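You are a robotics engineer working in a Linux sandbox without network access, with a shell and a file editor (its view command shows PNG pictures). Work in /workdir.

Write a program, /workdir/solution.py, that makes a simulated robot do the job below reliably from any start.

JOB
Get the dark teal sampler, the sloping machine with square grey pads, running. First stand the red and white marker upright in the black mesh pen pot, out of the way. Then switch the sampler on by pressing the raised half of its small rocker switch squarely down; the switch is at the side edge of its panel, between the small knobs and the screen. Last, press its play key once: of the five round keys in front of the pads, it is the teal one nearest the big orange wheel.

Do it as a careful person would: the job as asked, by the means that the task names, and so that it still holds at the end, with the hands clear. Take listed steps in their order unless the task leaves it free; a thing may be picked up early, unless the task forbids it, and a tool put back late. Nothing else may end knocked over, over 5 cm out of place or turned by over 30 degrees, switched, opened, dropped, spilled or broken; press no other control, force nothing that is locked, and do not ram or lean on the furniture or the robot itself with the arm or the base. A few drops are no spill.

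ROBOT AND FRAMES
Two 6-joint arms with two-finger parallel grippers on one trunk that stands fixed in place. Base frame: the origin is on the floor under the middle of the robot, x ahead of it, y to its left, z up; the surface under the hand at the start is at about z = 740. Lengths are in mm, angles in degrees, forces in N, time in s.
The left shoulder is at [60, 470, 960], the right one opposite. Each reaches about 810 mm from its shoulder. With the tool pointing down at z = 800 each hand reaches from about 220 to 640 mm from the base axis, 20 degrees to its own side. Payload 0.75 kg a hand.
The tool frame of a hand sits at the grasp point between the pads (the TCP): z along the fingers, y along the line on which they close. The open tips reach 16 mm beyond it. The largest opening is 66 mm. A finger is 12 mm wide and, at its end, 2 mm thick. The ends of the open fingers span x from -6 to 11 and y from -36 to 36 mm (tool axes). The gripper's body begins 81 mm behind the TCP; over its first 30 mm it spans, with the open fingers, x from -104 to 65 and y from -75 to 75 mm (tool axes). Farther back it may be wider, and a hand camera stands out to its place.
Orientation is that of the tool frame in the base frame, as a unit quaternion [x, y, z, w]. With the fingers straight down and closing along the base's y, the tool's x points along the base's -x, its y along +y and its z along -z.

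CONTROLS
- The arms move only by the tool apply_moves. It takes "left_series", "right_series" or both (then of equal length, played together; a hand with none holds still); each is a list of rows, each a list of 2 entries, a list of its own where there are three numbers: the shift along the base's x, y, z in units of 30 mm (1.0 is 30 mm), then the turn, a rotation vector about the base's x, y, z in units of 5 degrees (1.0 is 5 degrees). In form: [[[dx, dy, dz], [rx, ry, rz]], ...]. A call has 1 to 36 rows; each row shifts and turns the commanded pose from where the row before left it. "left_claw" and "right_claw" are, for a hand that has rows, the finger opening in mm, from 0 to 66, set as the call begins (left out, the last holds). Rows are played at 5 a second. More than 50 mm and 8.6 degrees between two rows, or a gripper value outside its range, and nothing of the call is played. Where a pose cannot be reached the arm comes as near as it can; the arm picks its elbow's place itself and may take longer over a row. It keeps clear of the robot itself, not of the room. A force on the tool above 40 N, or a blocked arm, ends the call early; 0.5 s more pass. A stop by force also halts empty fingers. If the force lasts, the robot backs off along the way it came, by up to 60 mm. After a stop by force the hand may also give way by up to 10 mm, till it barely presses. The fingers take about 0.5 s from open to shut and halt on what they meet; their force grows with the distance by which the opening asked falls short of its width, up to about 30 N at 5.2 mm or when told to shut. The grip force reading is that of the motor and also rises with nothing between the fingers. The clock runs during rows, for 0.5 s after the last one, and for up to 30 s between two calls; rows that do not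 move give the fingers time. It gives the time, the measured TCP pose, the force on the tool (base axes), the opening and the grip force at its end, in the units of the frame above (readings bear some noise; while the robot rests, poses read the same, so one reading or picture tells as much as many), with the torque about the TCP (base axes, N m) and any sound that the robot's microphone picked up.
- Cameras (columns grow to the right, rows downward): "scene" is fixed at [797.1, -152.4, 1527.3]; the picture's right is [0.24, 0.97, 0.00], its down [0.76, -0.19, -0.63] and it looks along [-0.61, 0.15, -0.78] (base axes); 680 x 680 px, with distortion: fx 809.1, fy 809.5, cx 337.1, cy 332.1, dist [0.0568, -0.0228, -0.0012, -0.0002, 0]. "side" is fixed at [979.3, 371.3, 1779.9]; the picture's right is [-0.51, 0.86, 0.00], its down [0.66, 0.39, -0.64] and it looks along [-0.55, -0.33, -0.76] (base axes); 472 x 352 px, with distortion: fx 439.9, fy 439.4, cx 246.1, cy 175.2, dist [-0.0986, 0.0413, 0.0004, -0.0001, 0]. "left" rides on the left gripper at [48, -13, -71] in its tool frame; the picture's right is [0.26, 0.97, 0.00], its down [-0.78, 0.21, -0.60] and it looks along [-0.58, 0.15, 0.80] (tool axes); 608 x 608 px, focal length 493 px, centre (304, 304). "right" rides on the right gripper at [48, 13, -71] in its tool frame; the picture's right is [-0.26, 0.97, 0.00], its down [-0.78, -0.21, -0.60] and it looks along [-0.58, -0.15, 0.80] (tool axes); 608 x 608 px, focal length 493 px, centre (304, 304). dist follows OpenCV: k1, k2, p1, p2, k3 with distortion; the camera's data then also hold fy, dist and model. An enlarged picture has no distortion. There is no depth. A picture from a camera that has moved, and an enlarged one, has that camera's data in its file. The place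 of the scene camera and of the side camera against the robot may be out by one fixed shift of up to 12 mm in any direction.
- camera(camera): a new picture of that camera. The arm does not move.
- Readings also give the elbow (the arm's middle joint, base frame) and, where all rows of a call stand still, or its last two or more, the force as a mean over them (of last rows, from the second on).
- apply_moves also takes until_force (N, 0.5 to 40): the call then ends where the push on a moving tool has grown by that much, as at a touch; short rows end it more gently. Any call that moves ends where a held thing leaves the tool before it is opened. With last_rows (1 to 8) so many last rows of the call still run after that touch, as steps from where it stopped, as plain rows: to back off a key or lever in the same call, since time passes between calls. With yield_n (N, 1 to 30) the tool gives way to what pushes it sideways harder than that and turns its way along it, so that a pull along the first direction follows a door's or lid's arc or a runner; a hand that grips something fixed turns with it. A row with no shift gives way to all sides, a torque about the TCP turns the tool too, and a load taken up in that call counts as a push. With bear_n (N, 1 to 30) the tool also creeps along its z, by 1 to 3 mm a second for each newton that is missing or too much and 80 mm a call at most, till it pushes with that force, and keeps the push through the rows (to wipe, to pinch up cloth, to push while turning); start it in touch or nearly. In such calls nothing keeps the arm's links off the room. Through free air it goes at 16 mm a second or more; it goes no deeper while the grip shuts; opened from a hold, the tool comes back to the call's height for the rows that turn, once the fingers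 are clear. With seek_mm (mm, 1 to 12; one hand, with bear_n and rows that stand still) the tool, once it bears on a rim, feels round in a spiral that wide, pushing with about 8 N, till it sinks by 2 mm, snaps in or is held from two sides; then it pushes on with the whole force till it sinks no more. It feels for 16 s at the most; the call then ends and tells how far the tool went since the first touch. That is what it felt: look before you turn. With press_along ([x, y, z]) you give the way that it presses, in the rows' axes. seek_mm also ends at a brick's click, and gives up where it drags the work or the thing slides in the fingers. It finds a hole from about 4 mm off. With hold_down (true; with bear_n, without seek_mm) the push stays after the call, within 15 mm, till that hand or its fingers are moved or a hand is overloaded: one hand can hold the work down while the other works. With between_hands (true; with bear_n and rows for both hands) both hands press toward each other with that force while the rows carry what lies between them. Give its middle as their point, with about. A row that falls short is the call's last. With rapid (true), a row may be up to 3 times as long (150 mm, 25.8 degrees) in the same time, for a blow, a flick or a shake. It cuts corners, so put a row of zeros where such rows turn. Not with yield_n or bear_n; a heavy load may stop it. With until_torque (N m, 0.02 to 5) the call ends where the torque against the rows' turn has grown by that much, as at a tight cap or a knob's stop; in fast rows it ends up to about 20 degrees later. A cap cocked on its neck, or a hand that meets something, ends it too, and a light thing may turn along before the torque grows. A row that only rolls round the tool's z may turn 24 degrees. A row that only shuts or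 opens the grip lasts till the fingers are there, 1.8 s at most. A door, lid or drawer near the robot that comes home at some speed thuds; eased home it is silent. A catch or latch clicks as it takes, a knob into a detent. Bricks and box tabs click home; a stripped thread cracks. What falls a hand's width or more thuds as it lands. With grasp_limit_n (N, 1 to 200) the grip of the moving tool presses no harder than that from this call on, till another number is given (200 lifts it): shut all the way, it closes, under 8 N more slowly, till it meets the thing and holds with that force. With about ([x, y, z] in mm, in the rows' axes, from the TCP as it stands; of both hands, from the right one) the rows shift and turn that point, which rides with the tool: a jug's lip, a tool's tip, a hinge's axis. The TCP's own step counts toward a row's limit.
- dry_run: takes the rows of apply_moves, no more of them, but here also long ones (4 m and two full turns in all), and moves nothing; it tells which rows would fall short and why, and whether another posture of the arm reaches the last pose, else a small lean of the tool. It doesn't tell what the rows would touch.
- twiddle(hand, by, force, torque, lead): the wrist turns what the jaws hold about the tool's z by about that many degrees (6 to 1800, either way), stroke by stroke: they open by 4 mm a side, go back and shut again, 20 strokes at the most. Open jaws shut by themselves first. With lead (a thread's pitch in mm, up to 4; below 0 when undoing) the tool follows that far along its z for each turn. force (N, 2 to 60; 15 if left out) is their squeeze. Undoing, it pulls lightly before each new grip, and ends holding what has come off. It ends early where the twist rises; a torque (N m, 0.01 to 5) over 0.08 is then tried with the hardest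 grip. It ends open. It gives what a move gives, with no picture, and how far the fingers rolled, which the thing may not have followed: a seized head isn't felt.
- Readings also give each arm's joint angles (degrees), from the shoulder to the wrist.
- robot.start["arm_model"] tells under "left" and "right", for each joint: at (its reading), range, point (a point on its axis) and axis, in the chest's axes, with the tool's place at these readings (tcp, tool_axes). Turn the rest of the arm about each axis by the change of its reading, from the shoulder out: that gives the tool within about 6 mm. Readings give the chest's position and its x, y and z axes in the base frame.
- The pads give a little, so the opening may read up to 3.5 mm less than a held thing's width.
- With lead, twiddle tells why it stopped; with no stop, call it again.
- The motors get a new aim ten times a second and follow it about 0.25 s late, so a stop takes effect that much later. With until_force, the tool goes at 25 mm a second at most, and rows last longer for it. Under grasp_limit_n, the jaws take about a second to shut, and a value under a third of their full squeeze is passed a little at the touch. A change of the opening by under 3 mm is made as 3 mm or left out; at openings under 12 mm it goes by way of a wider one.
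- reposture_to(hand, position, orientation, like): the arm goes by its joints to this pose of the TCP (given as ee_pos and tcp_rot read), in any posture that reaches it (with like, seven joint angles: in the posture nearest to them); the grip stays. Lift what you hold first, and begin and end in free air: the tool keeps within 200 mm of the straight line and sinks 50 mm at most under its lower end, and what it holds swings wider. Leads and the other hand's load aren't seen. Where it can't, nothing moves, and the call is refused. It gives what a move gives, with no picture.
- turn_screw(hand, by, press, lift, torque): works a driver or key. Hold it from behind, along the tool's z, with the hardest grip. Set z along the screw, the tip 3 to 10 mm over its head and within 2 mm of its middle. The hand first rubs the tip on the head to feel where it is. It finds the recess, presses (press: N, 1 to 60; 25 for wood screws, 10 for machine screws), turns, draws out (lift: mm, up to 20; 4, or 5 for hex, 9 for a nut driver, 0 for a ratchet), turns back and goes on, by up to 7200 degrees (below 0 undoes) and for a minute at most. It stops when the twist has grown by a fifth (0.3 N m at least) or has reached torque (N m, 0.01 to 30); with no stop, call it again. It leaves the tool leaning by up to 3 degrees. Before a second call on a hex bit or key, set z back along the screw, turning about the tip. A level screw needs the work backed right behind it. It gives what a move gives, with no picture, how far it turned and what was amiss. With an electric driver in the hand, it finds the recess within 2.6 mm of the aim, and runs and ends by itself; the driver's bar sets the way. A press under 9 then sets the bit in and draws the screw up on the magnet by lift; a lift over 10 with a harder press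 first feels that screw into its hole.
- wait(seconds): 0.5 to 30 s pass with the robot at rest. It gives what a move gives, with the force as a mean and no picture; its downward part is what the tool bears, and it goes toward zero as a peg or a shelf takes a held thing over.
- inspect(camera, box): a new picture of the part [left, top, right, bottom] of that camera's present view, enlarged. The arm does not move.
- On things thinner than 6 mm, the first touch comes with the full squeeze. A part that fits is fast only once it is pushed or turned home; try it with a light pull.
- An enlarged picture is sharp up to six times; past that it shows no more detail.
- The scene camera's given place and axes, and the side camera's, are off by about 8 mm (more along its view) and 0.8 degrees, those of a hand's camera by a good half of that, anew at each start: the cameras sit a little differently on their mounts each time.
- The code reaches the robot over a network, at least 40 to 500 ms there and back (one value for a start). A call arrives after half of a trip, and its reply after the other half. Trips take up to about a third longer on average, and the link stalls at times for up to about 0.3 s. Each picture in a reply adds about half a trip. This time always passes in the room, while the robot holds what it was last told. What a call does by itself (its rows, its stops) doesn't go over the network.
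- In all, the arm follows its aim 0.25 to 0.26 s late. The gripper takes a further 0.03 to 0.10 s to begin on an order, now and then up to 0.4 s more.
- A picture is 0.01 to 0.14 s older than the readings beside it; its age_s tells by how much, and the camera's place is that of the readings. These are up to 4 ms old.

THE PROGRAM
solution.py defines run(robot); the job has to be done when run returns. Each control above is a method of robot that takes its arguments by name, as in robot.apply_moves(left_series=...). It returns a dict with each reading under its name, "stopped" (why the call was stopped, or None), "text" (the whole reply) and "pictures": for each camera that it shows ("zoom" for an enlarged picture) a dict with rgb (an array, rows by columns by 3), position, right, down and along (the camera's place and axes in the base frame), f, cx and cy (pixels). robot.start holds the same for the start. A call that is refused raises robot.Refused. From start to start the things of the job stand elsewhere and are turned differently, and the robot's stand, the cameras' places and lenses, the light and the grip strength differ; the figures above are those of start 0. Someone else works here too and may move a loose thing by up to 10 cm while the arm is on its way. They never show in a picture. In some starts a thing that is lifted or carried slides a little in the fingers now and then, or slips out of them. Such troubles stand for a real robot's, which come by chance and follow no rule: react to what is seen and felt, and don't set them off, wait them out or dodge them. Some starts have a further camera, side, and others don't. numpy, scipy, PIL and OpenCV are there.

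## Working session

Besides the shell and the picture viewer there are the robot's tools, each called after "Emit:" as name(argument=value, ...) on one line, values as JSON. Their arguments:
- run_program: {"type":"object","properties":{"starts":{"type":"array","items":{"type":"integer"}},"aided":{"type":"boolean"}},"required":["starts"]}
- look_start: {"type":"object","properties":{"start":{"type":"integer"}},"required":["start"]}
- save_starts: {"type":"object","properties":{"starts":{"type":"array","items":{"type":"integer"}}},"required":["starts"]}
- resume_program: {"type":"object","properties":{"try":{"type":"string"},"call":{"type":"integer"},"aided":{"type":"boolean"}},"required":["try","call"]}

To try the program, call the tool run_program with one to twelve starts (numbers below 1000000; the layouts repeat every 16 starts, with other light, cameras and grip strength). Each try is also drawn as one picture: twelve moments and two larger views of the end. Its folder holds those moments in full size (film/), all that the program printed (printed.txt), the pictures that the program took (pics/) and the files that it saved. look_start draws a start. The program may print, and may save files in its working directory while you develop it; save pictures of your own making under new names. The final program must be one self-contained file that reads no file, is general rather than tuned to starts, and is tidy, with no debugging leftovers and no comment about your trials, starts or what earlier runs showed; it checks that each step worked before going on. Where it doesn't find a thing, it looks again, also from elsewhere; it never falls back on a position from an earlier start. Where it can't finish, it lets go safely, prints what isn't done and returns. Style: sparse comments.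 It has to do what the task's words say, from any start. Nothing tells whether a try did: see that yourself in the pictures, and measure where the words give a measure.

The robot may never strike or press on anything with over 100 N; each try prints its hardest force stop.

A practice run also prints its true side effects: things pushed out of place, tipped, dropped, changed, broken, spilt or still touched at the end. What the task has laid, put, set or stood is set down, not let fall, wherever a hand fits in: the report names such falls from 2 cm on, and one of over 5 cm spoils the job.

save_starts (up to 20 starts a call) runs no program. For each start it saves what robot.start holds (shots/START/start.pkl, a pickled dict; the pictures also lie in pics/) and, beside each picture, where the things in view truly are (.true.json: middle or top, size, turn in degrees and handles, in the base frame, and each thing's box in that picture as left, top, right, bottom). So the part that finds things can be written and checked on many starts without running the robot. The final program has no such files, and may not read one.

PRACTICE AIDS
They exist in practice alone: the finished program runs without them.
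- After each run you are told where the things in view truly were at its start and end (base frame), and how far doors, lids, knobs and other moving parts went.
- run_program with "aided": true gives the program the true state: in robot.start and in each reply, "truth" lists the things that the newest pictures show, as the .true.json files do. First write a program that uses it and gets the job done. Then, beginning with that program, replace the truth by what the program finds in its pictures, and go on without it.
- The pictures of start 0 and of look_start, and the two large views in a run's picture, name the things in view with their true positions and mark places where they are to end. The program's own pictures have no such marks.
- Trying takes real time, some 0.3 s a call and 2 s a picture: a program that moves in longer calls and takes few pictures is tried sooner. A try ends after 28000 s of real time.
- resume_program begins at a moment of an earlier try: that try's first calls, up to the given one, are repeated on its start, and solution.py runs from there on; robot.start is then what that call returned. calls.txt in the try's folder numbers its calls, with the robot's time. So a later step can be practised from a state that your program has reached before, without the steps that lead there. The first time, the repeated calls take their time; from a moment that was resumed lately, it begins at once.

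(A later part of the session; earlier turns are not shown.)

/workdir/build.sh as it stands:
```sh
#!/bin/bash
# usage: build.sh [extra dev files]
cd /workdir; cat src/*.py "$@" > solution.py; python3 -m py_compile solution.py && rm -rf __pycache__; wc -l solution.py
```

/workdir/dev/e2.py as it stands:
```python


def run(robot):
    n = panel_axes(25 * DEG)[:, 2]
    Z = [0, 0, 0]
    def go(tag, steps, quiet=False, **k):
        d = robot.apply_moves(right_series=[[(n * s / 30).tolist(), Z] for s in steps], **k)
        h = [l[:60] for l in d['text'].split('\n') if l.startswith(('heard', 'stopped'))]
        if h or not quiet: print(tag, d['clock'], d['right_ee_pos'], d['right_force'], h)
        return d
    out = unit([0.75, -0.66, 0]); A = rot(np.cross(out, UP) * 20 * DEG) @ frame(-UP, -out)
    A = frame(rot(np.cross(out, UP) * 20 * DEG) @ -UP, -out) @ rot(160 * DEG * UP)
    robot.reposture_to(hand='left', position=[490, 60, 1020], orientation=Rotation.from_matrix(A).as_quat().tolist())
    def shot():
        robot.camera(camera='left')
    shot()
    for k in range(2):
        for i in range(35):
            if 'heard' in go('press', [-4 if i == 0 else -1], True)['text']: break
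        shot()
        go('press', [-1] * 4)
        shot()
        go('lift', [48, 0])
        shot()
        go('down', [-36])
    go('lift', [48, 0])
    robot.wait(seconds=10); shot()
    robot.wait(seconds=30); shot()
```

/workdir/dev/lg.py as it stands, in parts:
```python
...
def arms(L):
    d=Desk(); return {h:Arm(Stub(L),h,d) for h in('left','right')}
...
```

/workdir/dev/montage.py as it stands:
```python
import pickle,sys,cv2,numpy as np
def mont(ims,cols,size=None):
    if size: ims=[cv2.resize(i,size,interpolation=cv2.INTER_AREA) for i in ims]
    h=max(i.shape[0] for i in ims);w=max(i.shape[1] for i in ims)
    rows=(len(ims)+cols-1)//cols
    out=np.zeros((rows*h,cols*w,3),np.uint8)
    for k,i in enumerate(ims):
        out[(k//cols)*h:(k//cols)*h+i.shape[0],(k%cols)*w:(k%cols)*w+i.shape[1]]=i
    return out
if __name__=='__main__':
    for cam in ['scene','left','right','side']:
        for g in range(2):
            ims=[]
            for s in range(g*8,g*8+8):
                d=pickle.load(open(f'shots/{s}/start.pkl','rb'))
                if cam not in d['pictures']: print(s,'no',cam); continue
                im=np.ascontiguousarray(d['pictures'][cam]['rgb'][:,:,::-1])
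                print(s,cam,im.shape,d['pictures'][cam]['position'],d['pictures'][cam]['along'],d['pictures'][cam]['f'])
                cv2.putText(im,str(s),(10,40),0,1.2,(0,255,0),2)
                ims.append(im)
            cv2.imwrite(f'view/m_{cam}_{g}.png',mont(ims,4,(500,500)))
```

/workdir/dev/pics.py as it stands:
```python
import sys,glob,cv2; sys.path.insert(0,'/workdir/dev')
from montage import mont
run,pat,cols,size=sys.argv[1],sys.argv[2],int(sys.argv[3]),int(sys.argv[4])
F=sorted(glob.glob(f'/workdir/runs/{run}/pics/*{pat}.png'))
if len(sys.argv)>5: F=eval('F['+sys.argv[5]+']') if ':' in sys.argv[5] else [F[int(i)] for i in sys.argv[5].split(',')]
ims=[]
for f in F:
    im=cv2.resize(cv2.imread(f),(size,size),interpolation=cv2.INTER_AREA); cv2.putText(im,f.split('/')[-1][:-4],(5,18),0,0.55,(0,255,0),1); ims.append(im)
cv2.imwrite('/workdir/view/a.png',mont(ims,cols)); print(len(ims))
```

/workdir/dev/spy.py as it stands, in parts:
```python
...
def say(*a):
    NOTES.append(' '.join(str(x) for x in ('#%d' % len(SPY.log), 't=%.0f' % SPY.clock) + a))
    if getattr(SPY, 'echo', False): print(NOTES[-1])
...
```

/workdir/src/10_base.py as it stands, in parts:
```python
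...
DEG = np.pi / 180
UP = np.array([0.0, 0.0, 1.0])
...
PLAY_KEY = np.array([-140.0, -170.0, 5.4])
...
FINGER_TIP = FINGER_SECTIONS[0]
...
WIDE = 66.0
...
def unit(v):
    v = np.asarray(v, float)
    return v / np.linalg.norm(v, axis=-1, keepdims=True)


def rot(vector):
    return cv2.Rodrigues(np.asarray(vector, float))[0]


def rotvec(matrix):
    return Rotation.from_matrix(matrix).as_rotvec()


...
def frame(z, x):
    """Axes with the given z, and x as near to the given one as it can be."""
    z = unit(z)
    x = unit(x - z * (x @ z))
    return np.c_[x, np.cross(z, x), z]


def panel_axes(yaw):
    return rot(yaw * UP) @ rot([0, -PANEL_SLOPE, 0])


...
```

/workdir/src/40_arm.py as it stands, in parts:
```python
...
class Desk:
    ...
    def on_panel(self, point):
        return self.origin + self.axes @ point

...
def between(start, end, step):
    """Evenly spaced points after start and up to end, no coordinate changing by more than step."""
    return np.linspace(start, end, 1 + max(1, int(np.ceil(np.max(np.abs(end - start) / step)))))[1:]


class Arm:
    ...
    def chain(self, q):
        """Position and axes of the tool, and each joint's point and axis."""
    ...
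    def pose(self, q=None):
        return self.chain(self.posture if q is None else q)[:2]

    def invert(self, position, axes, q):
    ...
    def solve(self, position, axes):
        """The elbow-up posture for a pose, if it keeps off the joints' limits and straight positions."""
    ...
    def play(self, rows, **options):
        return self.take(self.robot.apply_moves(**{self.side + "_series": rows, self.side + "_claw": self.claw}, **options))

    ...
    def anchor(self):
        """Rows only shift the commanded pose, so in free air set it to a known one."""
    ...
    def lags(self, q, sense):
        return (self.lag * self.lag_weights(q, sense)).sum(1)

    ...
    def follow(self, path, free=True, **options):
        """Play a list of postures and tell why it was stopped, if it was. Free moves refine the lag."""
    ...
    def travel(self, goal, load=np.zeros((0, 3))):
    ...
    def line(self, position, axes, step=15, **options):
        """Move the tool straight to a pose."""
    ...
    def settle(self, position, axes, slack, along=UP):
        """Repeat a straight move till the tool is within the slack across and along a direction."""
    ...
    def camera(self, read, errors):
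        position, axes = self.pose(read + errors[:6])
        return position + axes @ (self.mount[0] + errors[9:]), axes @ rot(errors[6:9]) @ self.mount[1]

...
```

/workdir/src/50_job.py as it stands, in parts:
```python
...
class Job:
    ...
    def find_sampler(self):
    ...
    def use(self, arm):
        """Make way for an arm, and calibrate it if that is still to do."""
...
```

Emit:
resume_program(try="010_start0", call=40)

```text
start 0: the program ran to its end; ended at 177 s after 31 calls; force stops 0; side effects: none; picture: runs/014_start0/film.png
truly, at the start (base frame, mm): marker pen middle [245.0, 64.0, 749.0], turned -83.0 degrees; pen pot top [332.0, 196.0, 744.0], turned 130.0 degrees; sampler power switch middle [568.0, 17.0, 822.0], turned to -12.0 degrees (shut -12.0, open 12.0); sampler play key middle [514.0, -196.0, 807.0], slid to -0.0 (shut 0.0, open 2.0); sampler tempo wheel middle [464.0, -50.0, 814.0], turned to 90.0 degrees (shut 0.0, open 270.0); pen pot middle [332.0, 196.0, 789.0], turned 130.0 degrees; sampler bar key middle [466.0, -96.0, 806.0], slid to -0.0 (shut 0.0, open 2.0); sampler step key middle [475.0, -116.0, 806.0], slid to -0.0 (shut 0.0, open 2.0); sampler tap key middle [485.0, -135.0, 806.0], slid to -0.0 (shut 0.0, open 2.0); sampler loop key middle [490.0, -85.0, 808.0], slid to -0.0 (shut 0.0, open 2.0); sampler song key middle [499.0, -105.0, 808.0], slid to -0.0 (shut 0.0, open 2.0); sampler undo key middle [494.0, -155.0, 806.0], slid to -0.0 (shut 0.0, open 2.0); sampler trim key middle [508.0, -125.0, 808.0], slid to -0.0 (shut 0.0, open 2.0); sampler load key middle [517.0, -144.0, 808.0], slid to -0.0 (shut 0.0, open 2.0); sampler record gain knob middle [513.0, -8.0, 823.0], turned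 to 135.0 degrees (shut 0.0, open 270.0); sampler volume knob middle [529.0, -42.0, 823.0], turned to 135.0 degrees (shut 0.0, open 270.0)
truly, at the end (base frame, mm): marker pen middle [245.0, 64.0, 749.0], turned -83.0 degrees; pen pot top [332.0, 196.0, 744.0], turned 130.0 degrees; sampler power switch middle [569.0, 17.0, 823.0], turned to 12.0 degrees (shut -12.0, open 12.0); sampler play key middle [514.0, -196.0, 807.0], slid to -0.0 (shut 0.0, open 2.0); sampler stop key middle [531.0, -232.0, 807.0], slid to -0.0 (shut 0.0, open 2.0); sampler undo key middle [494.0, -155.0, 806.0], slid to -0.0 (shut 0.0, open 2.0); sampler pad one middle [559.0, -175.0, 812.0], slid to -0.0 (shut 0.0, open 2.0); sampler load key middle [517.0, -144.0, 808.0], slid to -0.0 (shut 0.0, open 2.0); sampler pad two middle [576.0, -211.0, 812.0], slid to -0.0 (shut 0.0, open 2.0); sampler tap key middle [485.0, -135.0, 806.0], slid to -0.0 (shut 0.0, open 2.0); sampler trim key middle [508.0, -125.0, 808.0], slid to -0.0 (shut 0.0, open 2.0); sampler record key middle [548.0, -268.0, 807.0], slid to -0.0 (shut 0.0, open 2.0); sampler step key middle [475.0, -116.0, 806.0], slid to -0.0 (shut 0.0, open 2.0); sampler song key middle [499.0, -105.0, 808.0], slid to -0.0 (shut 0.0, open 2.0); sampler pad six middle [599.0, -156.0, 817.0], slid to -0.0 (shut 0.0, open 2.0); sampler pad three middle [593.0, -247.0, 812.0], slid to -0.0 (shut 0.0, open 2.0)
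truly, parts that move: sampler power switch turns from -12 (shut) to 12 (open) degrees: -12 at the start, -12 to 12 on the way, 12 at the end; sampler play key slides from 0 (shut) to 2 (open) mm: -0 at the start, -0 to 2 on the way, -0 at the end; sampler tempo wheel turns from 0 (shut) to 270 (open) degrees: 90 at the start, 90 to 90 on the way, 90 at the end; sampler bar key slides from 0 (shut) to 2 (open) mm: -0 at the start, -0 to -0 on the way, -0 at the end; sampler step key slides from 0 (shut) to 2 (open) mm: -0 at the start, -0 to -0 on the way, -0 at the end; sampler tap key slides from 0 (shut) to 2 (open) mm: -0 at the start, -0 to -0 on the way, -0 at the end; sampler loop key slides from 0 (shut) to 2 (open) mm: -0 at the start, -0 to -0 on the way, -0 at the end; sampler song key slides from 0 (shut) to 2 (open) mm: -0 at the start, -0 to -0 on the way, -0 at the end
press 118.2 [515.6, -195.4, 824.0] [-8.0, -4.7, 5.0] ['heard: click']
press 120.3 [515.9, -195.3, 823.2] [-8.3, -5.4, 9.2] []
lift 121.9 [507.5, -200.2, 843.9] [-2.4, -1.8, -8.4] ['heard: click']
down 123.3 [516.3, -195.0, 834.1] [3.2, 2.8, 3.6] []
press 129.0 [516.7, -194.5, 823.7] [-2.6, -2.9, 6.5] ['heard: click']
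press 130.9 [516.9, -194.5, 823.5] [-3.7, -2.2, 10.5] []
lift 132.5 [507.9, -200.1, 841.4] [-1.0, -1.3, -7.8] ['heard: click, click']
down 133.8 [517.1, -194.7, 832.4] [4.2, 2.3, 5.0] []
lift 135.0 [506.8, -200.7, 852.8] [-1.4, -1.5, -8.4] []
```

```bash
cd /workdir && python3 dev/pics.py 014_start0 left 3 400 -9:
```

```text
9
```

View /workdir/view/a.png

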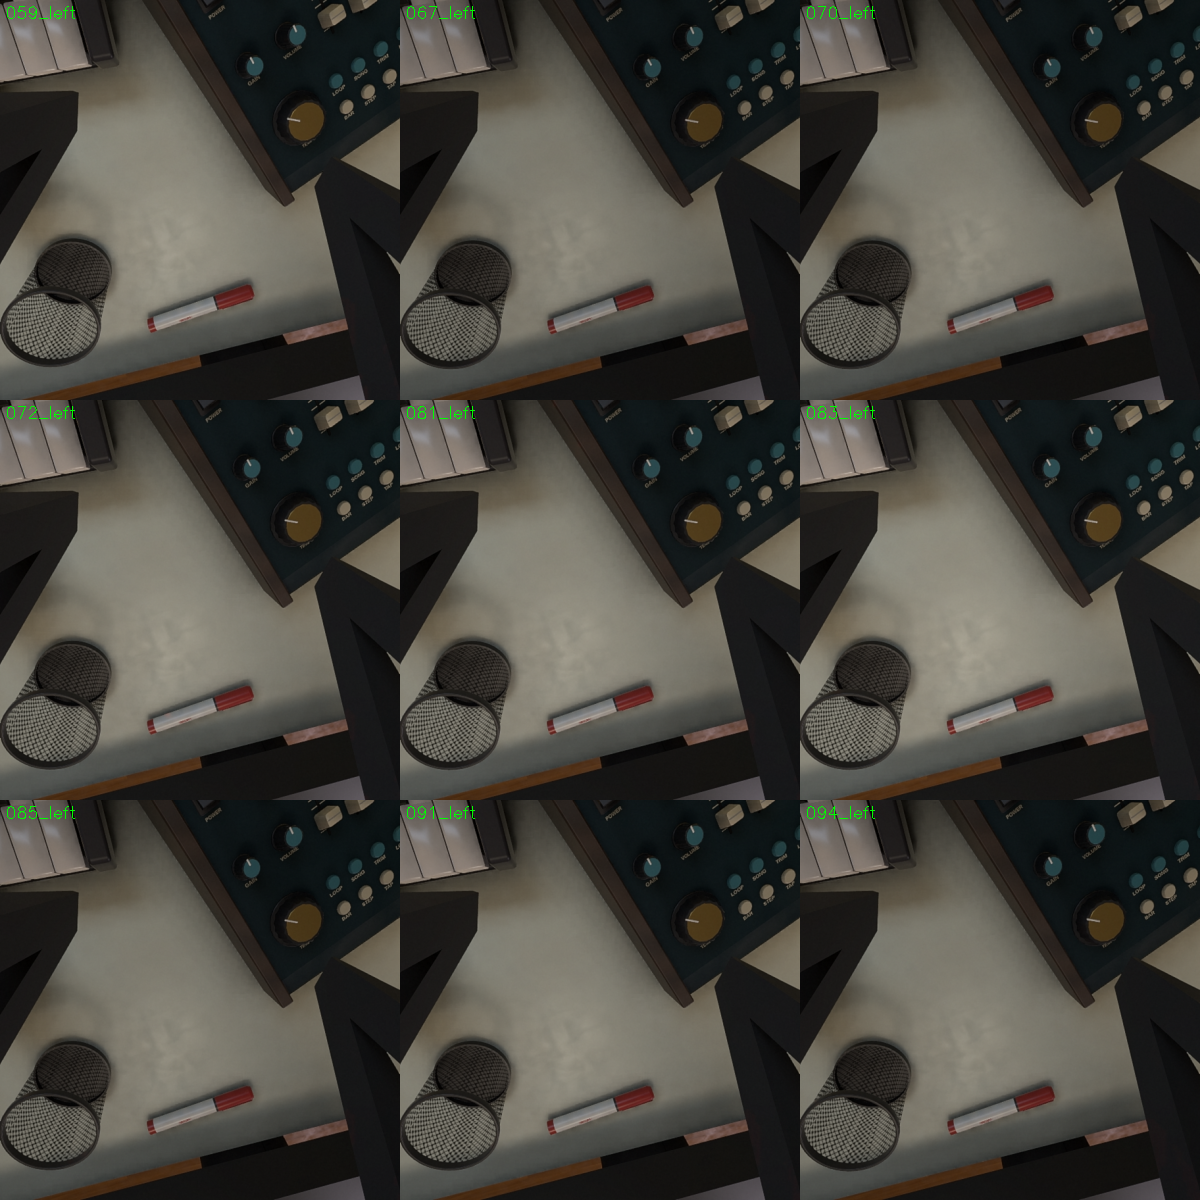

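```bash
cd /workdir && sed -i "s/robot.reposture_to(hand='left'.*/robot.reposture_to(hand='left', position=[510, 30, 1040], orientation=[0.748, -0.455, 0.466, 0.128])/" dev/e2.py && ./build.sh dev/e2.py
```

```text
825 solution.py
```

Emit:
resume_program(try="010_start0", call=40)

```text
start 0: the program ran to its end; ended at 177 s after 31 calls; force stops 0; side effects: none; picture: runs/015_start0/film.png
truly, at the start (base frame, mm): marker pen middle [245.0, 64.0, 749.0], turned -83.0 degrees; pen pot top [332.0, 196.0, 744.0], turned 130.0 degrees; sampler power switch middle [568.0, 17.0, 822.0], turned to -12.0 degrees (shut -12.0, open 12.0); sampler play key middle [514.0, -196.0, 807.0], slid to -0.0 (shut 0.0, open 2.0); sampler tempo wheel middle [464.0, -50.0, 814.0], turned to 90.0 degrees (shut 0.0, open 270.0); pen pot middle [332.0, 196.0, 789.0], turned 130.0 degrees; sampler bar key middle [466.0, -96.0, 806.0], slid to -0.0 (shut 0.0, open 2.0); sampler step key middle [475.0, -116.0, 806.0], slid to -0.0 (shut 0.0, open 2.0); sampler tap key middle [485.0, -135.0, 806.0], slid to -0.0 (shut 0.0, open 2.0); sampler loop key middle [490.0, -85.0, 808.0], slid to -0.0 (shut 0.0, open 2.0); sampler song key middle [499.0, -105.0, 808.0], slid to -0.0 (shut 0.0, open 2.0); sampler undo key middle [494.0, -155.0, 806.0], slid to -0.0 (shut 0.0, open 2.0); sampler trim key middle [508.0, -125.0, 808.0], slid to -0.0 (shut 0.0, open 2.0); sampler load key middle [517.0, -144.0, 808.0], slid to -0.0 (shut 0.0, open 2.0); sampler record gain knob middle [513.0, -8.0, 823.0], turned to 135.0 degrees (shut 0.0, open 270.0); sampler volume knob middle [529.0, -42.0, 823.0], turned to 135.0 degrees (shut 0.0, open 270.0)
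truly, at the end (base frame, mm): marker pen middle [245.0, 64.0, 749.0], turned -83.0 degrees; pen pot top [332.0, 196.0, 744.0], turned 130.0 degrees; sampler power switch middle [569.0, 17.0, 823.0], turned to 12.0 degrees (shut -12.0, open 12.0); sampler play key middle [514.0, -196.0, 807.0], slid to -0.0 (shut 0.0, open 2.0); sampler stop key middle [531.0, -232.0, 807.0], slid to -0.0 (shut 0.0, open 2.0); sampler undo key middle [494.0, -155.0, 806.0], slid to -0.0 (shut 0.0, open 2.0); sampler pad one middle [559.0, -175.0, 812.0], slid to -0.0 (shut 0.0, open 2.0); sampler load key middle [517.0, -144.0, 808.0], slid to -0.0 (shut 0.0, open 2.0); sampler pad two middle [576.0, -211.0, 812.0], slid to -0.0 (shut 0.0, open 2.0); sampler tap key middle [485.0, -135.0, 806.0], slid to -0.0 (shut 0.0, open 2.0); sampler trim key middle [508.0, -125.0, 808.0], slid to -0.0 (shut 0.0, open 2.0); sampler record key middle [548.0, -268.0, 807.0], slid to -0.0 (shut 0.0, open 2.0); sampler step key middle [475.0, -116.0, 806.0], slid to -0.0 (shut 0.0, open 2.0); sampler song key middle [499.0, -105.0, 808.0], slid to -0.0 (shut 0.0, open 2.0); sampler pad six middle [599.0, -156.0, 817.0], slid to -0.0 (shut 0.0, open 2.0); sampler pad three middle [593.0, -247.0, 812.0], slid to -0.0 (shut 0.0, open 2.0)
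truly, parts that move: sampler power switch turns from -12 (shut) to 12 (open) degrees: -12 at the start, -12 to 12 on the way, 12 at the end; sampler play key slides from 0 (shut) to 2 (open) mm: -0 at the start, -0 to 2 on the way, -0 at the end; sampler tempo wheel turns from 0 (shut) to 270 (open) degrees: 90 at the start, 90 to 90 on the way, 90 at the end; sampler bar key slides from 0 (shut) to 2 (open) mm: -0 at the start, -0 to -0 on the way, -0 at the end; sampler step key slides from 0 (shut) to 2 (open) mm: -0 at the start, -0 to -0 on the way, -0 at the end; sampler tap key slides from 0 (shut) to 2 (open) mm: -0 at the start, -0 to -0 on the way, -0 at the end; sampler loop key slides from 0 (shut) to 2 (open) mm: -0 at the start, -0 to -0 on the way, -0 at the end; sampler song key slides from 0 (shut) to 2 (open) mm: -0 at the start, -0 to -0 on the way, -0 at the end
press 118.0 [515.7, -195.2, 823.9] [-8.1, -5.2, 4.9] ['heard: click']
press 120.1 [516.0, -195.0, 823.1] [-9.4, -6.1, 9.4] []
lift 121.7 [507.5, -200.3, 843.9] [-2.4, -1.6, -8.4] ['heard: click, click']
down 123.0 [516.6, -194.9, 833.8] [4.2, 2.5, 5.3] []
press 128.8 [516.6, -194.6, 824.2] [-3.1, -3.1, 6.2] ['heard: click']
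press 130.8 [516.9, -194.9, 823.5] [-3.5, -3.2, 10.2] []
lift 132.4 [508.2, -200.2, 842.1] [-2.6, -1.5, -8.7] ['heard: click']
down 133.7 [517.0, -194.7, 832.5] [4.1, 2.3, 4.2] []
lift 134.9 [506.9, -200.6, 853.1] [-1.4, -1.7, -7.8] []
```

```bash
cd /workdir && python3 dev/pics.py 015_start0 left 3 400 -9:
```

```text
9
```

View /workdir/view/a.png

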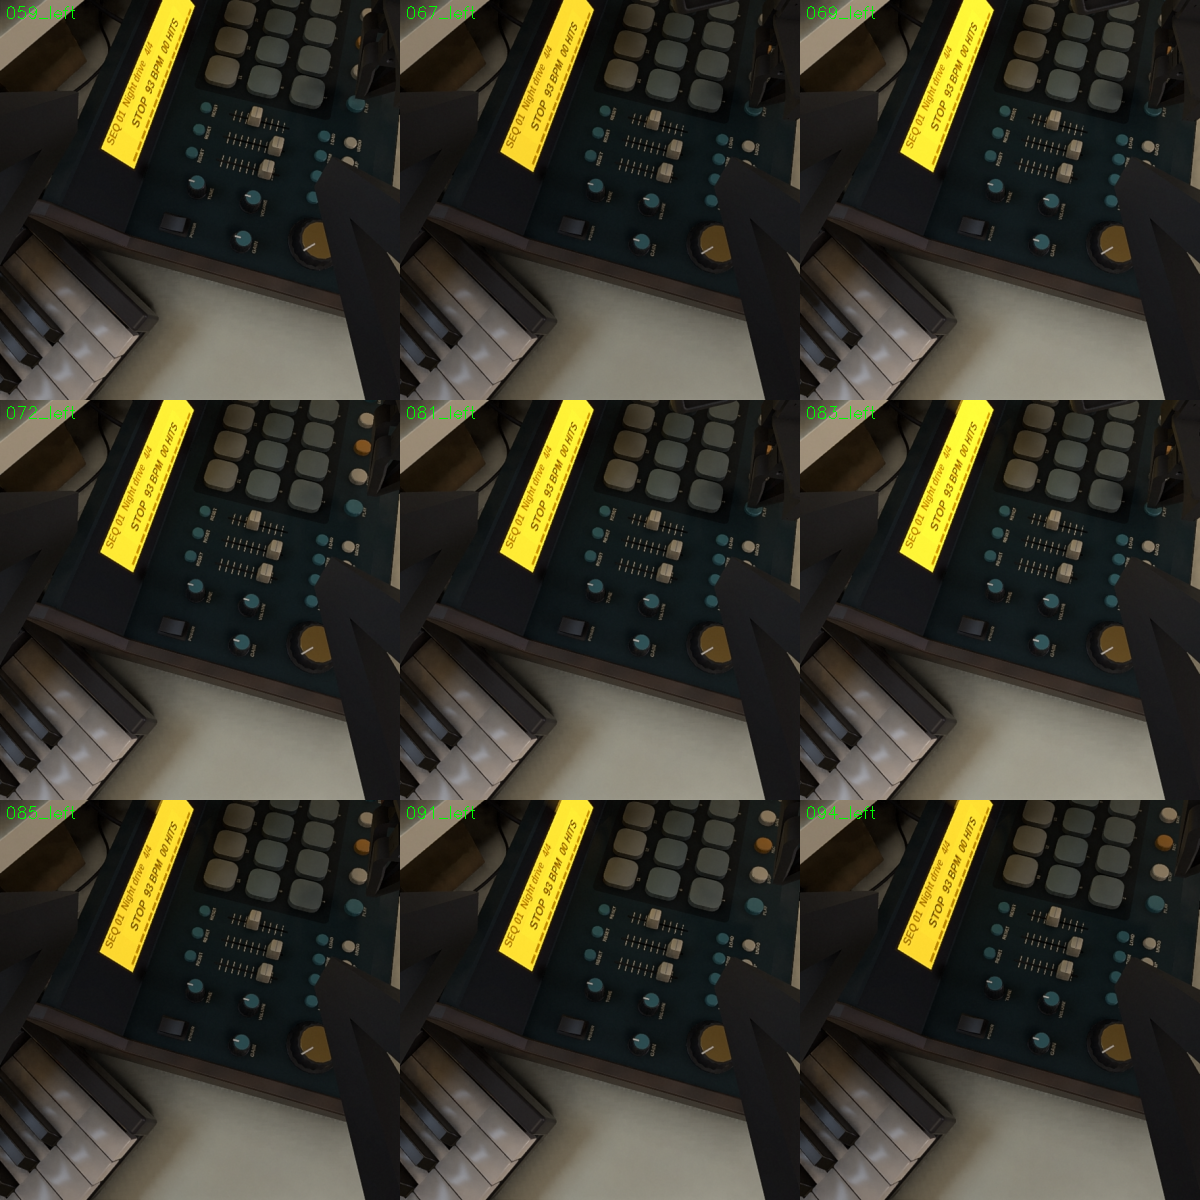

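```bash
cd /workdir && python3 - <<'E'
import cv2,numpy as np,glob,sys
sys.path.insert(0,'dev')
from montage import mont
a=cv2.imread('runs/015_start0/pics/059_left.png'); b=cv2.imread('runs/015_start0/pics/094_left.png')
off=cv2.imread(sorted(glob.glob('runs/010_start0/pics/*left.png'))[2])
g=lambda x:(255*(x/255.)**0.6).astype(np.uint8)
o=[cv2.resize(g(x[0:300,130:608]),None,fx=1.3,fy=1.3,interpolation=cv2.INTER_CUBIC) for x in(a,b)]
F=sorted(glob.glob('runs/010_start0/pics/*left.png'))
o+=[cv2.resize(g(cv2.imread(F[i])),(390,390)) for i in(2,4)]
cv2.imwrite('view/a.png',mont(o,2))
E
```

```text
(no output)
```

View /workdir/view/a.png

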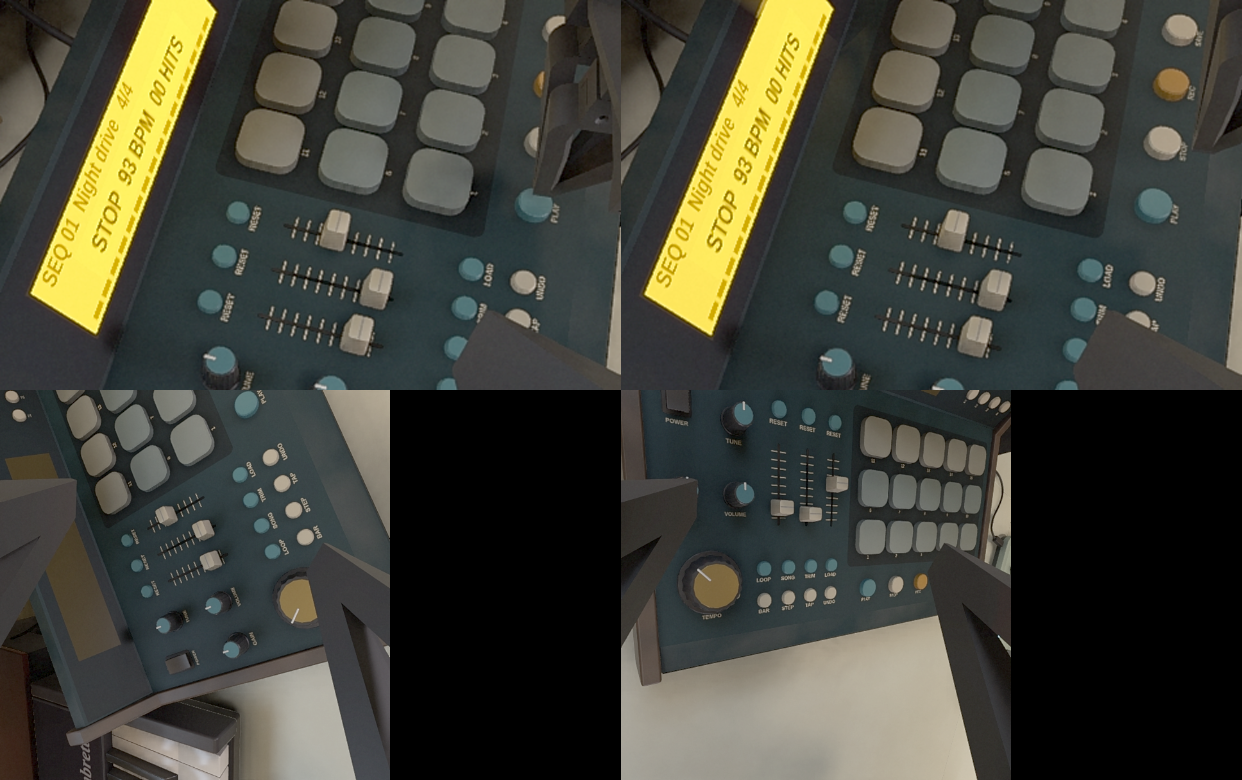

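```bash
cd /workdir && cat > dev/e2.py <<'E'


def run(robot):
    P = panel_axes(25 * DEG); n = P[:, 2]
    Z = [0, 0, 0]
    def go(tag, steps, quiet=False, **k):
        d = robot.apply_moves(right_series=[[((n * s if np.isscalar(s) else P @ s) / 30).tolist(), Z] for s in steps], **k)
        h = [l[:60] for l in d['text'].split('\n') if l.startswith(('heard', 'stopped'))]
        if h or not quiet: print(tag, d['clock'], d['right_ee_pos'], d['right_force'], h)
        return d
    robot.reposture_to(hand='left', position=[510, 30, 1040], orientation=[0.748, -0.455, 0.466, 0.128])
    go('up', [40])
    for shift in ([50, 0, 0], [-50, -80, 0], [0, 40, 0], [0, 40, 0], [0, 0, 0]):
        go('shift', [np.array(shift) / 3] * 3 + [-36], True)
        for i in range(20):
            if 'heard' in go('press', [-1.5], True)['text']: break
        go('press', [-1] * 3, True)
        go('lift', [39 + 0.75 * (i + 1), 0.75 * (i + 1)], True)
        robot.camera(camera='left')
E
./build.sh dev/e2.py
```

```text
816 solution.py
```

Emit:
resume_program(try="010_start0", call=40)

```text
start 0: the program ran to its end; ended at 182 s after 70 calls; force stops 0; side effects: sampler pad1 was pressed out of turn; sampler stop was pressed out of turn; sampler rec was pressed out of turn; picture: runs/016_start0/film.png
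truly, at the start (base frame, mm): marker pen middle [245.0, 64.0, 749.0], turned -83.0 degrees; pen pot top [332.0, 196.0, 744.0], turned 130.0 degrees; sampler power switch middle [568.0, 17.0, 822.0], turned to -12.0 degrees (shut -12.0, open 12.0); sampler play key middle [514.0, -196.0, 807.0], slid to -0.0 (shut 0.0, open 2.0); sampler tempo wheel middle [464.0, -50.0, 814.0], turned to 90.0 degrees (shut 0.0, open 270.0); pen pot middle [332.0, 196.0, 789.0], turned 130.0 degrees; sampler bar key middle [466.0, -96.0, 806.0], slid to -0.0 (shut 0.0, open 2.0); sampler step key middle [475.0, -116.0, 806.0], slid to -0.0 (shut 0.0, open 2.0); sampler tap key middle [485.0, -135.0, 806.0], slid to -0.0 (shut 0.0, open 2.0); sampler loop key middle [490.0, -85.0, 808.0], slid to -0.0 (shut 0.0, open 2.0); sampler song key middle [499.0, -105.0, 808.0], slid to -0.0 (shut 0.0, open 2.0); sampler undo key middle [494.0, -155.0, 806.0], slid to -0.0 (shut 0.0, open 2.0); sampler trim key middle [508.0, -125.0, 808.0], slid to -0.0 (shut 0.0, open 2.0); sampler load key middle [517.0, -144.0, 808.0], slid to -0.0 (shut 0.0, open 2.0); sampler record gain knob middle [513.0, -8.0, 823.0], turned to 135.0 degrees (shut 0.0, open 270.0); sampler volume knob middle [529.0, -42.0, 823.0], turned to 135.0 degrees (shut 0.0, open 270.0)
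truly, at the end (base frame, mm): marker pen middle [245.0, 64.0, 749.0], turned -83.0 degrees; pen pot top [332.0, 196.0, 744.0], turned 130.0 degrees; sampler power switch middle [568.0, 17.0, 823.0], turned to 12.0 degrees (shut -12.0, open 12.0); sampler play key middle [514.0, -196.0, 807.0], slid to -0.0 (shut 0.0, open 2.0); sampler stop key middle [531.0, -232.0, 807.0], slid to -0.0 (shut 0.0, open 2.0); sampler undo key middle [494.0, -155.0, 806.0], slid to -0.0 (shut 0.0, open 2.0); sampler pad one middle [559.0, -175.0, 812.0], slid to -0.0 (shut 0.0, open 2.0); sampler load key middle [517.0, -144.0, 808.0], slid to -0.0 (shut 0.0, open 2.0); sampler tap key middle [485.0, -135.0, 806.0], slid to -0.0 (shut 0.0, open 2.0); sampler pad two middle [576.0, -211.0, 812.0], slid to -0.0 (shut 0.0, open 2.0); sampler trim key middle [508.0, -125.0, 808.0], slid to -0.0 (shut 0.0, open 2.0); sampler record key middle [548.0, -268.0, 807.0], slid to -0.0 (shut 0.0, open 2.0); sampler step key middle [475.0, -116.0, 806.0], slid to -0.0 (shut 0.0, open 2.0); sampler song key middle [499.0, -105.0, 808.0], slid to -0.0 (shut 0.0, open 2.0); sampler pad three middle [593.0, -247.0, 812.0], slid to -0.0 (shut 0.0, open 2.0); sampler pad six middle [599.0, -156.0, 817.0], slid to -0.0 (shut 0.0, open 2.0)
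truly, parts that move: sampler power switch turns from -12 (shut) to 12 (open) degrees: -12 at the start, -12 to 12 on the way, 12 at the end; sampler play key slides from 0 (shut) to 2 (open) mm: -0 at the start, -0 to 2 on the way, -0 at the end; sampler tempo wheel turns from 0 (shut) to 270 (open) degrees: 90 at the start, 90 to 90 on the way, 90 at the end; sampler bar key slides from 0 (shut) to 2 (open) mm: -0 at the start, -0 to -0 on the way, -0 at the end; sampler step key slides from 0 (shut) to 2 (open) mm: -0 at the start, -0 to -0 on the way, -0 at the end; sampler tap key slides from 0 (shut) to 2 (open) mm: -0 at the start, -0 to -0 on the way, -0 at the end; sampler loop key slides from 0 (shut) to 2 (open) mm: -0 at the start, -0 to -0 on the way, -0 at the end; sampler song key slides from 0 (shut) to 2 (open) mm: -0 at the start, -0 to -0 on the way, -0 at the end
up 112.9 [508.0, -200.1, 847.5] [-3.3, -1.9, -6.7] []
press 122.2 [560.7, -172.9, 829.6] [-6.6, -3.8, 5.0] ['heard: click']
lift 124.7 [552.4, -177.7, 847.2] [-2.6, -1.9, -7.8] ['heard: click, click, click']
press 136.5 [550.7, -266.1, 823.6] [5.2, 1.8, 7.6] ['heard: click, click']
press 150.6 [533.6, -229.6, 823.9] [-2.8, -2.1, 6.5] ['heard: click']
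press 164.8 [516.8, -193.8, 824.0] [-2.1, -2.0, 5.4] ['heard: click']
lift 167.3 [507.1, -199.9, 847.5] [-1.5, -1.6, -8.5] ['heard: click, click']
press 178.8 [516.5, -193.4, 823.4] [-4.4, -3.9, 5.2] ['heard: click']
lift 181.3 [506.4, -199.9, 847.6] [-2.5, -1.7, -8.1] ['heard: click, click']
```

```bash
cd /workdir && python3 dev/pics.py 016_start0 left 3 400 -5:
```

```text
5
```

View /workdir/view/a.png

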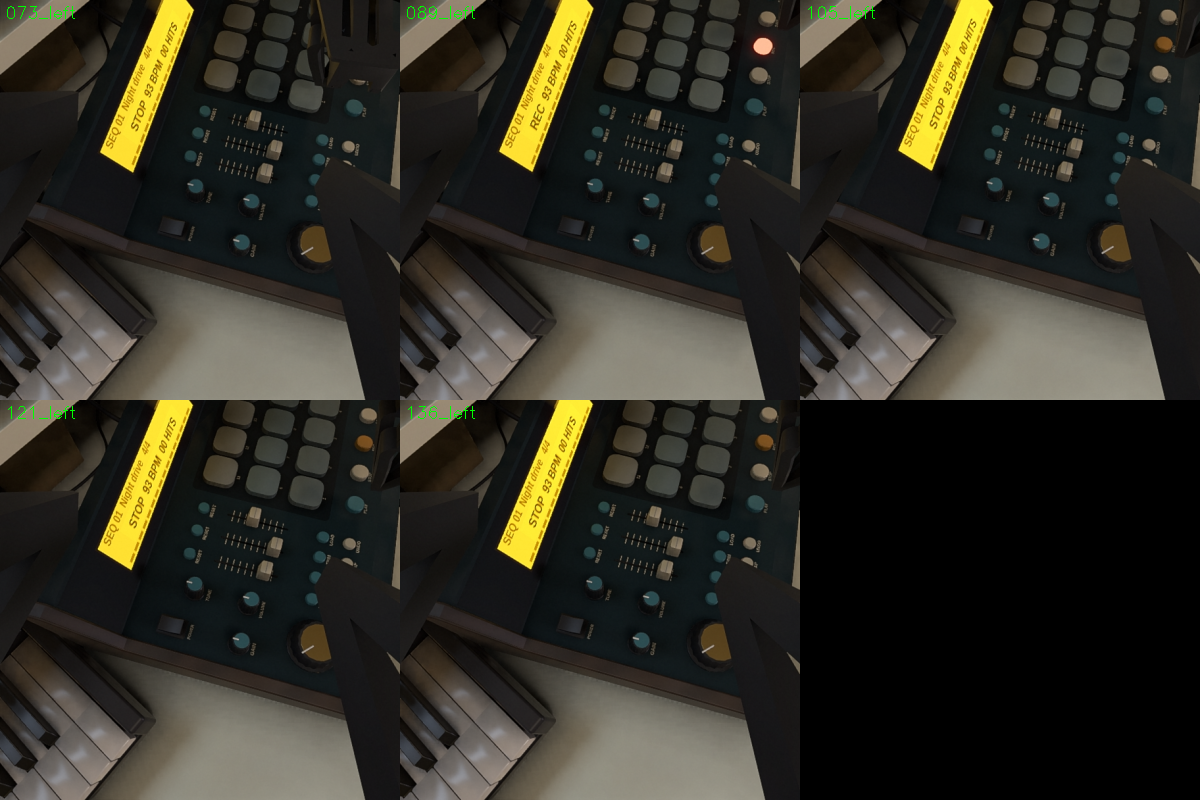

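```bash
cd /workdir && cat > dev/e3.py <<'E'


def run(robot):
    job = Job(robot)
    job.find_sampler()
    arm = job.arms[1]
    job.use(arm)
    desk = job.desk; n = desk.axes[:, 2]; target = desk.on_panel(PLAY_KEY)
    out = unit((target - arm.shoulder) * [1, 1, 0])
    def stroke(mode, speed, h0, h1, axes, at):
        hs = between(np.array([h0]), np.array([h1]), speed)[:, 0]
        arm.clicks = 0
        if mode == 'line':
            st = arm.follow([arm.invert(at(h), axes, arm.posture) for h in hs], free=False)
        else:
            q = arm.posture; p, _, P, S = arm.chain(q); lever = np.cross(S[1], p - P[1]) @ n
            band = (arm.aim - arm.read)[1] - arm.lags(q, np.full(6, np.sign((h1 - h0) / lever)))[1]
            if h1 > h0: hs = between(np.array([h0]), np.array([h1 - band * lever]), speed)[:, 0]
            aims = [arm.aim] + [arm.aim + np.eye(6)[1] * (h - h0) / lever for h in hs]
            aims.append(aims[-1])
            poses = [arm.pose(a) for a in aims]
            rows = [[((b - a) / 30).tolist(), (rotvec(B @ A.T) / (5 * DEG)).tolist()] for (a, A), (b, B) in zip(poses, poses[1:])]
            st = arm.play(rows); arm.aim = aims[-1]; arm.sense[1] = np.sign((h1 - h0) / lever)
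        if st: arm.anchored = False
        return '%d%s' % (arm.clicks, '!' if st else '')
    for tilt, finger in ((0, 0), (20, 0), (15, 1)):
        axes = frame(rot(np.cross(out, UP) * tilt * DEG) @ -n, -out)
        tip = FINGER_TIP.mean(0) * [1, finger, 1] + [0, finger * WIDE / 2, 0]
        tip += np.clip(-n @ axes / 0.4, -1, 1) * [4.8, 1.1 if finger else 2.2, 0]
        at = lambda h: desk.on_panel(PLAY_KEY + h * UP) - axes @ tip
        arm.claw = WIDE * finger
        arm.travel(arm.solve(at(50), axes))
        for mode, v in (('line', 1.0), ('line', 4), ('sh', 1.5), ('sh', 5), ('line', 13)):
            res = []
            for rep in range(3):
                if not arm.anchored: arm.anchor()
                arm.line(at(22), axes); arm.settle(at(5), axes, (2, 2.5), n)
                h = (arm.pose()[0] - at(0)) @ n; p0 = arm.pose()[0]
                d = stroke(mode, v, h, -7, axes, at); p1 = arm.pose()[0]
                u = stroke(mode, v if v < 10 else 40, (p1 - at(0)) @ n, 6 if v < 10 else 30, axes, at); p2 = arm.pose()[0]
                arm.clicks = 0; arm.line(at(35), axes)
                res.append('%s+%s+%d' % (d, u, arm.clicks)); say('press', tilt, finger, mode, v, res[-1], *[(p - at(0)) @ desk.axes for p in (p0, p1, p2)])
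            print(tilt, finger, mode, v, res)
        arm.line(at(50), axes)
E
./build.sh dev/e3.py dev/spy.py
```

```text
910 solution.py
```

Emit:
run_program(starts=[0,9], aided=true)

```text
start 0: the program ran to its end; ended at 442 s after 251 calls; force stops 3, the hardest at 40 N; side effects: none; picture: runs/017_start0/film.png
truly, at the start (base frame, mm): marker pen middle [245.0, 64.0, 749.0], turned -83.0 degrees; pen pot top [332.0, 196.0, 744.0], turned 130.0 degrees; sampler power switch middle [568.0, 17.0, 822.0], turned to -12.0 degrees (shut -12.0, open 12.0); sampler play key middle [514.0, -196.0, 807.0], slid to -0.0 (shut 0.0, open 2.0); sampler tempo wheel middle [464.0, -50.0, 814.0], turned to 90.0 degrees (shut 0.0, open 270.0); pen pot middle [332.0, 196.0, 789.0], turned 130.0 degrees; sampler bar key middle [466.0, -96.0, 806.0], slid to -0.0 (shut 0.0, open 2.0); sampler step key middle [475.0, -116.0, 806.0], slid to -0.0 (shut 0.0, open 2.0); sampler tap key middle [485.0, -135.0, 806.0], slid to -0.0 (shut 0.0, open 2.0); sampler loop key middle [490.0, -85.0, 808.0], slid to -0.0 (shut 0.0, open 2.0); sampler song key middle [499.0, -105.0, 808.0], slid to -0.0 (shut 0.0, open 2.0); sampler undo key middle [494.0, -155.0, 806.0], slid to -0.0 (shut 0.0, open 2.0); sampler trim key middle [508.0, -125.0, 808.0], slid to -0.0 (shut 0.0, open 2.0); sampler load key middle [517.0, -144.0, 808.0], slid to -0.0 (shut 0.0, open 2.0); sampler record gain knob middle [513.0, -8.0, 823.0], turned to 135.0 degrees (shut 0.0, open 270.0); sampler volume knob middle [529.0, -42.0, 823.0], turned to 135.0 degrees (shut 0.0, open 270.0)
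truly, at the end (base frame, mm): marker pen middle [245.0, 64.0, 749.0], turned -83.0 degrees; pen pot top [332.0, 196.0, 744.0], turned 130.0 degrees; sampler power switch middle [568.0, 17.0, 822.0], turned to -12.0 degrees (shut -12.0, open 12.0); sampler play key middle [514.0, -196.0, 807.0], slid to -0.0 (shut 0.0, open 2.0); sampler stop key middle [531.0, -232.0, 807.0], slid to -0.0 (shut 0.0, open 2.0); sampler pad two middle [576.0, -211.0, 812.0], slid to -0.0 (shut 0.0, open 2.0); sampler record key middle [548.0, -268.0, 807.0], slid to -0.0 (shut 0.0, open 2.0); sampler pad one middle [559.0, -175.0, 812.0], slid to -0.0 (shut 0.0, open 2.0); sampler pad three middle [593.0, -247.0, 812.0], slid to -0.0 (shut 0.0, open 2.0); sampler undo key middle [494.0, -155.0, 806.0], slid to -0.0 (shut 0.0, open 2.0); sampler load key middle [517.0, -144.0, 808.0], slid to -0.0 (shut 0.0, open 2.0); sampler save key middle [564.0, -305.0, 807.0], slid to -0.0 (shut 0.0, open 2.0); sampler pad seven middle [616.0, -192.0, 817.0], slid to -0.0 (shut 0.0, open 2.0); sampler pad six middle [599.0, -156.0, 817.0], slid to -0.0 (shut 0.0, open 2.0); sampler pad four middle [609.0, -284.0, 812.0], slid to -0.0 (shut 0.0, open 2.0); sampler tap key middle [485.0, -135.0, 806.0], slid to -0.0 (shut 0.0, open 2.0)
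truly, parts that move: sampler power switch turns from -12 (shut) to 12 (open) degrees: -12 at the start, -12 to -12 on the way, -12 at the end; sampler play key slides from 0 (shut) to 2 (open) mm: -0 at the start, -0 to 2 on the way, -0 at the end; sampler tempo wheel turns from 0 (shut) to 270 (open) degrees: 90 at the start, 90 to 90 on the way, 90 at the end; sampler bar key slides from 0 (shut) to 2 (open) mm: -0 at the start, -0 to -0 on the way, -0 at the end; sampler step key slides from 0 (shut) to 2 (open) mm: -0 at the start, -0 to -0 on the way, -0 at the end; sampler tap key slides from 0 (shut) to 2 (open) mm: -0 at the start, -0 to -0 on the way, -0 at the end; sampler loop key slides from 0 (shut) to 2 (open) mm: -0 at the start, -0 to -0 on the way, -0 at the end; sampler song key slides from 0 (shut) to 2 (open) mm: -0 at the start, -0 to -0 on the way, -0 at the end
0 0 line 1.0 ['1+0+0', '4+4+0', '1+0+0']
0 0 line 4 ['1+0+0', '4!+3+0', '1+0+0']
0 0 sh 1.5 ['3+4+0', '3+4+0', '3+3+0']
0 0 sh 5 ['4+2+0', '1+3+0', '4!+1+0']
0 0 line 13 ['4+3+0', '3!+3+0', '3+2+0']
20 0 line 1.0 ['3+1+0', '1+0+0', '1+2+0']
20 0 line 4 ['1+0+0', '2+0+0', '1+0+0']
20 0 sh 1.5 ['1+0+0', '1+1+0', '1+0+0']
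20 0 sh 5 ['1+0+0', '1+0+0', '1+1+0']
20 0 line 13 ['1+1+0', '1+1+0', '2+1+0']
15 1 line 1.0 ['1+0+0', '2+2+0', '1+1+0']
15 1 line 4 ['1+0+0', '1+0+0', '1+0+0']
15 1 sh 1.5 ['1+0+0', '2+0+0', '1+0+0']
15 1 sh 5 ['1+0+0', '2+0+0', '0+0+0']
15 1 line 13 ['1+0+0', '1+1+0', '1+0+0']
calls 252 pics 5 cpu 4

start 9: the program ran to its end; ended at 536 s after 269 calls; force stops 5, the hardest at 40 N; side effects: none; picture: runs/017_start9/film.png
truly, at the start (base frame, mm): marker pen middle [253.0, 185.0, 749.0], turned -110.0 degrees; pen pot top [368.0, 230.0, 744.0], turned -116.0 degrees; sampler power switch middle [618.0, 67.0, 822.0], turned to -12.0 degrees (shut -12.0, open 12.0); sampler play key middle [564.0, -146.0, 807.0], slid to -0.0 (shut 0.0, open 2.0); pen pot middle [368.0, 230.0, 789.0], turned -116.0 degrees; sampler bar key middle [516.0, -46.0, 806.0], slid to -0.0 (shut 0.0, open 2.0); sampler step key middle [525.0, -66.0, 806.0], slid to -0.0 (shut 0.0, open 2.0); sampler tap key middle [535.0, -85.0, 806.0], slid to -0.0 (shut 0.0, open 2.0); drinking glass middle [516.0, 286.0, 799.0], turned -90.0 degrees; sampler tempo wheel middle [514.0, 0.0, 814.0], turned to 90.0 degrees (shut 0.0, open 270.0); sampler undo key middle [544.0, -105.0, 806.0], slid to -0.0 (shut 0.0, open 2.0); sampler loop key middle [540.0, -35.0, 808.0], slid to -0.0 (shut 0.0, open 2.0); sampler song key middle [549.0, -55.0, 808.0], slid to -0.0 (shut 0.0, open 2.0); sampler trim key middle [558.0, -75.0, 808.0], slid to -0.0 (shut 0.0, open 2.0); sampler load key middle [567.0, -94.0, 808.0], slid to -0.0 (shut 0.0, open 2.0); computer mouse scroll wheel middle [392.0, 421.0, 767.0], turned to -0.0 degrees (shut 0.0, open 360.0)
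truly, at the end (base frame, mm): marker pen middle [253.0, 185.0, 749.0], turned -110.0 degrees; pen pot top [368.0, 230.0, 744.0], turned -116.0 degrees; sampler power switch middle [618.0, 67.0, 822.0], turned to -12.0 degrees (shut -12.0, open 12.0); sampler play key middle [564.0, -146.0, 807.0], slid to -0.0 (shut 0.0, open 2.0); sampler stop key middle [581.0, -182.0, 807.0], slid to -0.0 (shut 0.0, open 2.0); sampler pad two middle [626.0, -161.0, 812.0], slid to -0.0 (shut 0.0, open 2.0); sampler record key middle [598.0, -218.0, 807.0], slid to -0.0 (shut 0.0, open 2.0); sampler pad one middle [609.0, -125.0, 812.0], slid to -0.0 (shut 0.0, open 2.0); sampler pad three middle [643.0, -197.0, 812.0], slid to -0.0 (shut 0.0, open 2.0); sampler undo key middle [544.0, -105.0, 806.0], slid to -0.0 (shut 0.0, open 2.0); sampler load key middle [567.0, -94.0, 808.0], slid to -0.0 (shut 0.0, open 2.0); sampler save key middle [614.0, -255.0, 807.0], slid to -0.0 (shut 0.0, open 2.0); sampler pad seven middle [666.0, -142.0, 817.0], slid to -0.0 (shut 0.0, open 2.0); sampler pad six middle [649.0, -106.0, 817.0], slid to -0.0 (shut 0.0, open 2.0); sampler pad four middle [659.0, -234.0, 812.0], slid to -0.0 (shut 0.0, open 2.0); sampler tap key middle [535.0, -85.0, 806.0], slid to -0.0 (shut 0.0, open 2.0)
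truly, parts that move: sampler power switch turns from -12 (shut) to 12 (open) degrees: -12 at the start, -12 to -12 on the way, -12 at the end; sampler play key slides from 0 (shut) to 2 (open) mm: -0 at the start, -0 to 2 on the way, -0 at the end; sampler bar key slides from 0 (shut) to 2 (open) mm: -0 at the start, -0 to -0 on the way, -0 at the end; sampler step key slides from 0 (shut) to 2 (open) mm: -0 at the start, -0 to -0 on the way, -0 at the end; sampler tap key slides from 0 (shut) to 2 (open) mm: -0 at the start, -0 to -0 on the way, -0 at the end; sampler tempo wheel turns from 0 (shut) to 270 (open) degrees: 90 at the start, 90 to 90 on the way, 90 at the end; sampler undo key slides from 0 (shut) to 2 (open) mm: -0 at the start, -0 to -0 on the way, -0 at the end; sampler loop key slides from 0 (shut) to 2 (open) mm: -0 at the start, -0 to -0 on the way, -0 at the end
0 0 line 1.0 ['1+0+0', '1+4+0', '4!+0+0']
0 0 line 4 ['1+0+0', '3+0+0', '4+1+0']
0 0 sh 1.5 ['1+4+0', '4+4+0', '0+0+0']
0 0 sh 5 ['0+0+0', '3+1+0', '4+1+0']
0 0 line 13 ['2+2+0', '4+3+0', '4!+1+0']
20 0 line 1.0 ['1+1+0', '1+1+0', '1+1+0']
20 0 line 4 ['2+0+0', '1+1+0', '1+0+0']
20 0 sh 1.5 ['1+1+0', '2+3+0', '2+4+0']
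20 0 sh 5 ['2+0+0', '0+0+0', '1+0+0']
20 0 line 13 ['1+2+0', '2+1+0', '1+1+0']
15 1 line 1.0 ['1+1+0', '1+1+0', '1+0+0']
15 1 line 4 ['1+1+0', '2+1+0', '2!+0+0']
15 1 sh 1.5 ['1+0+0', '0+0+0', '2+0+0']
15 1 sh 5 ['0+0+0', '1+0+0', '2+0+0']
15 1 line 13 ['3!+1+0', '2!+1+0', '1+2+0']
calls 270 pics 5 cpu 4
```

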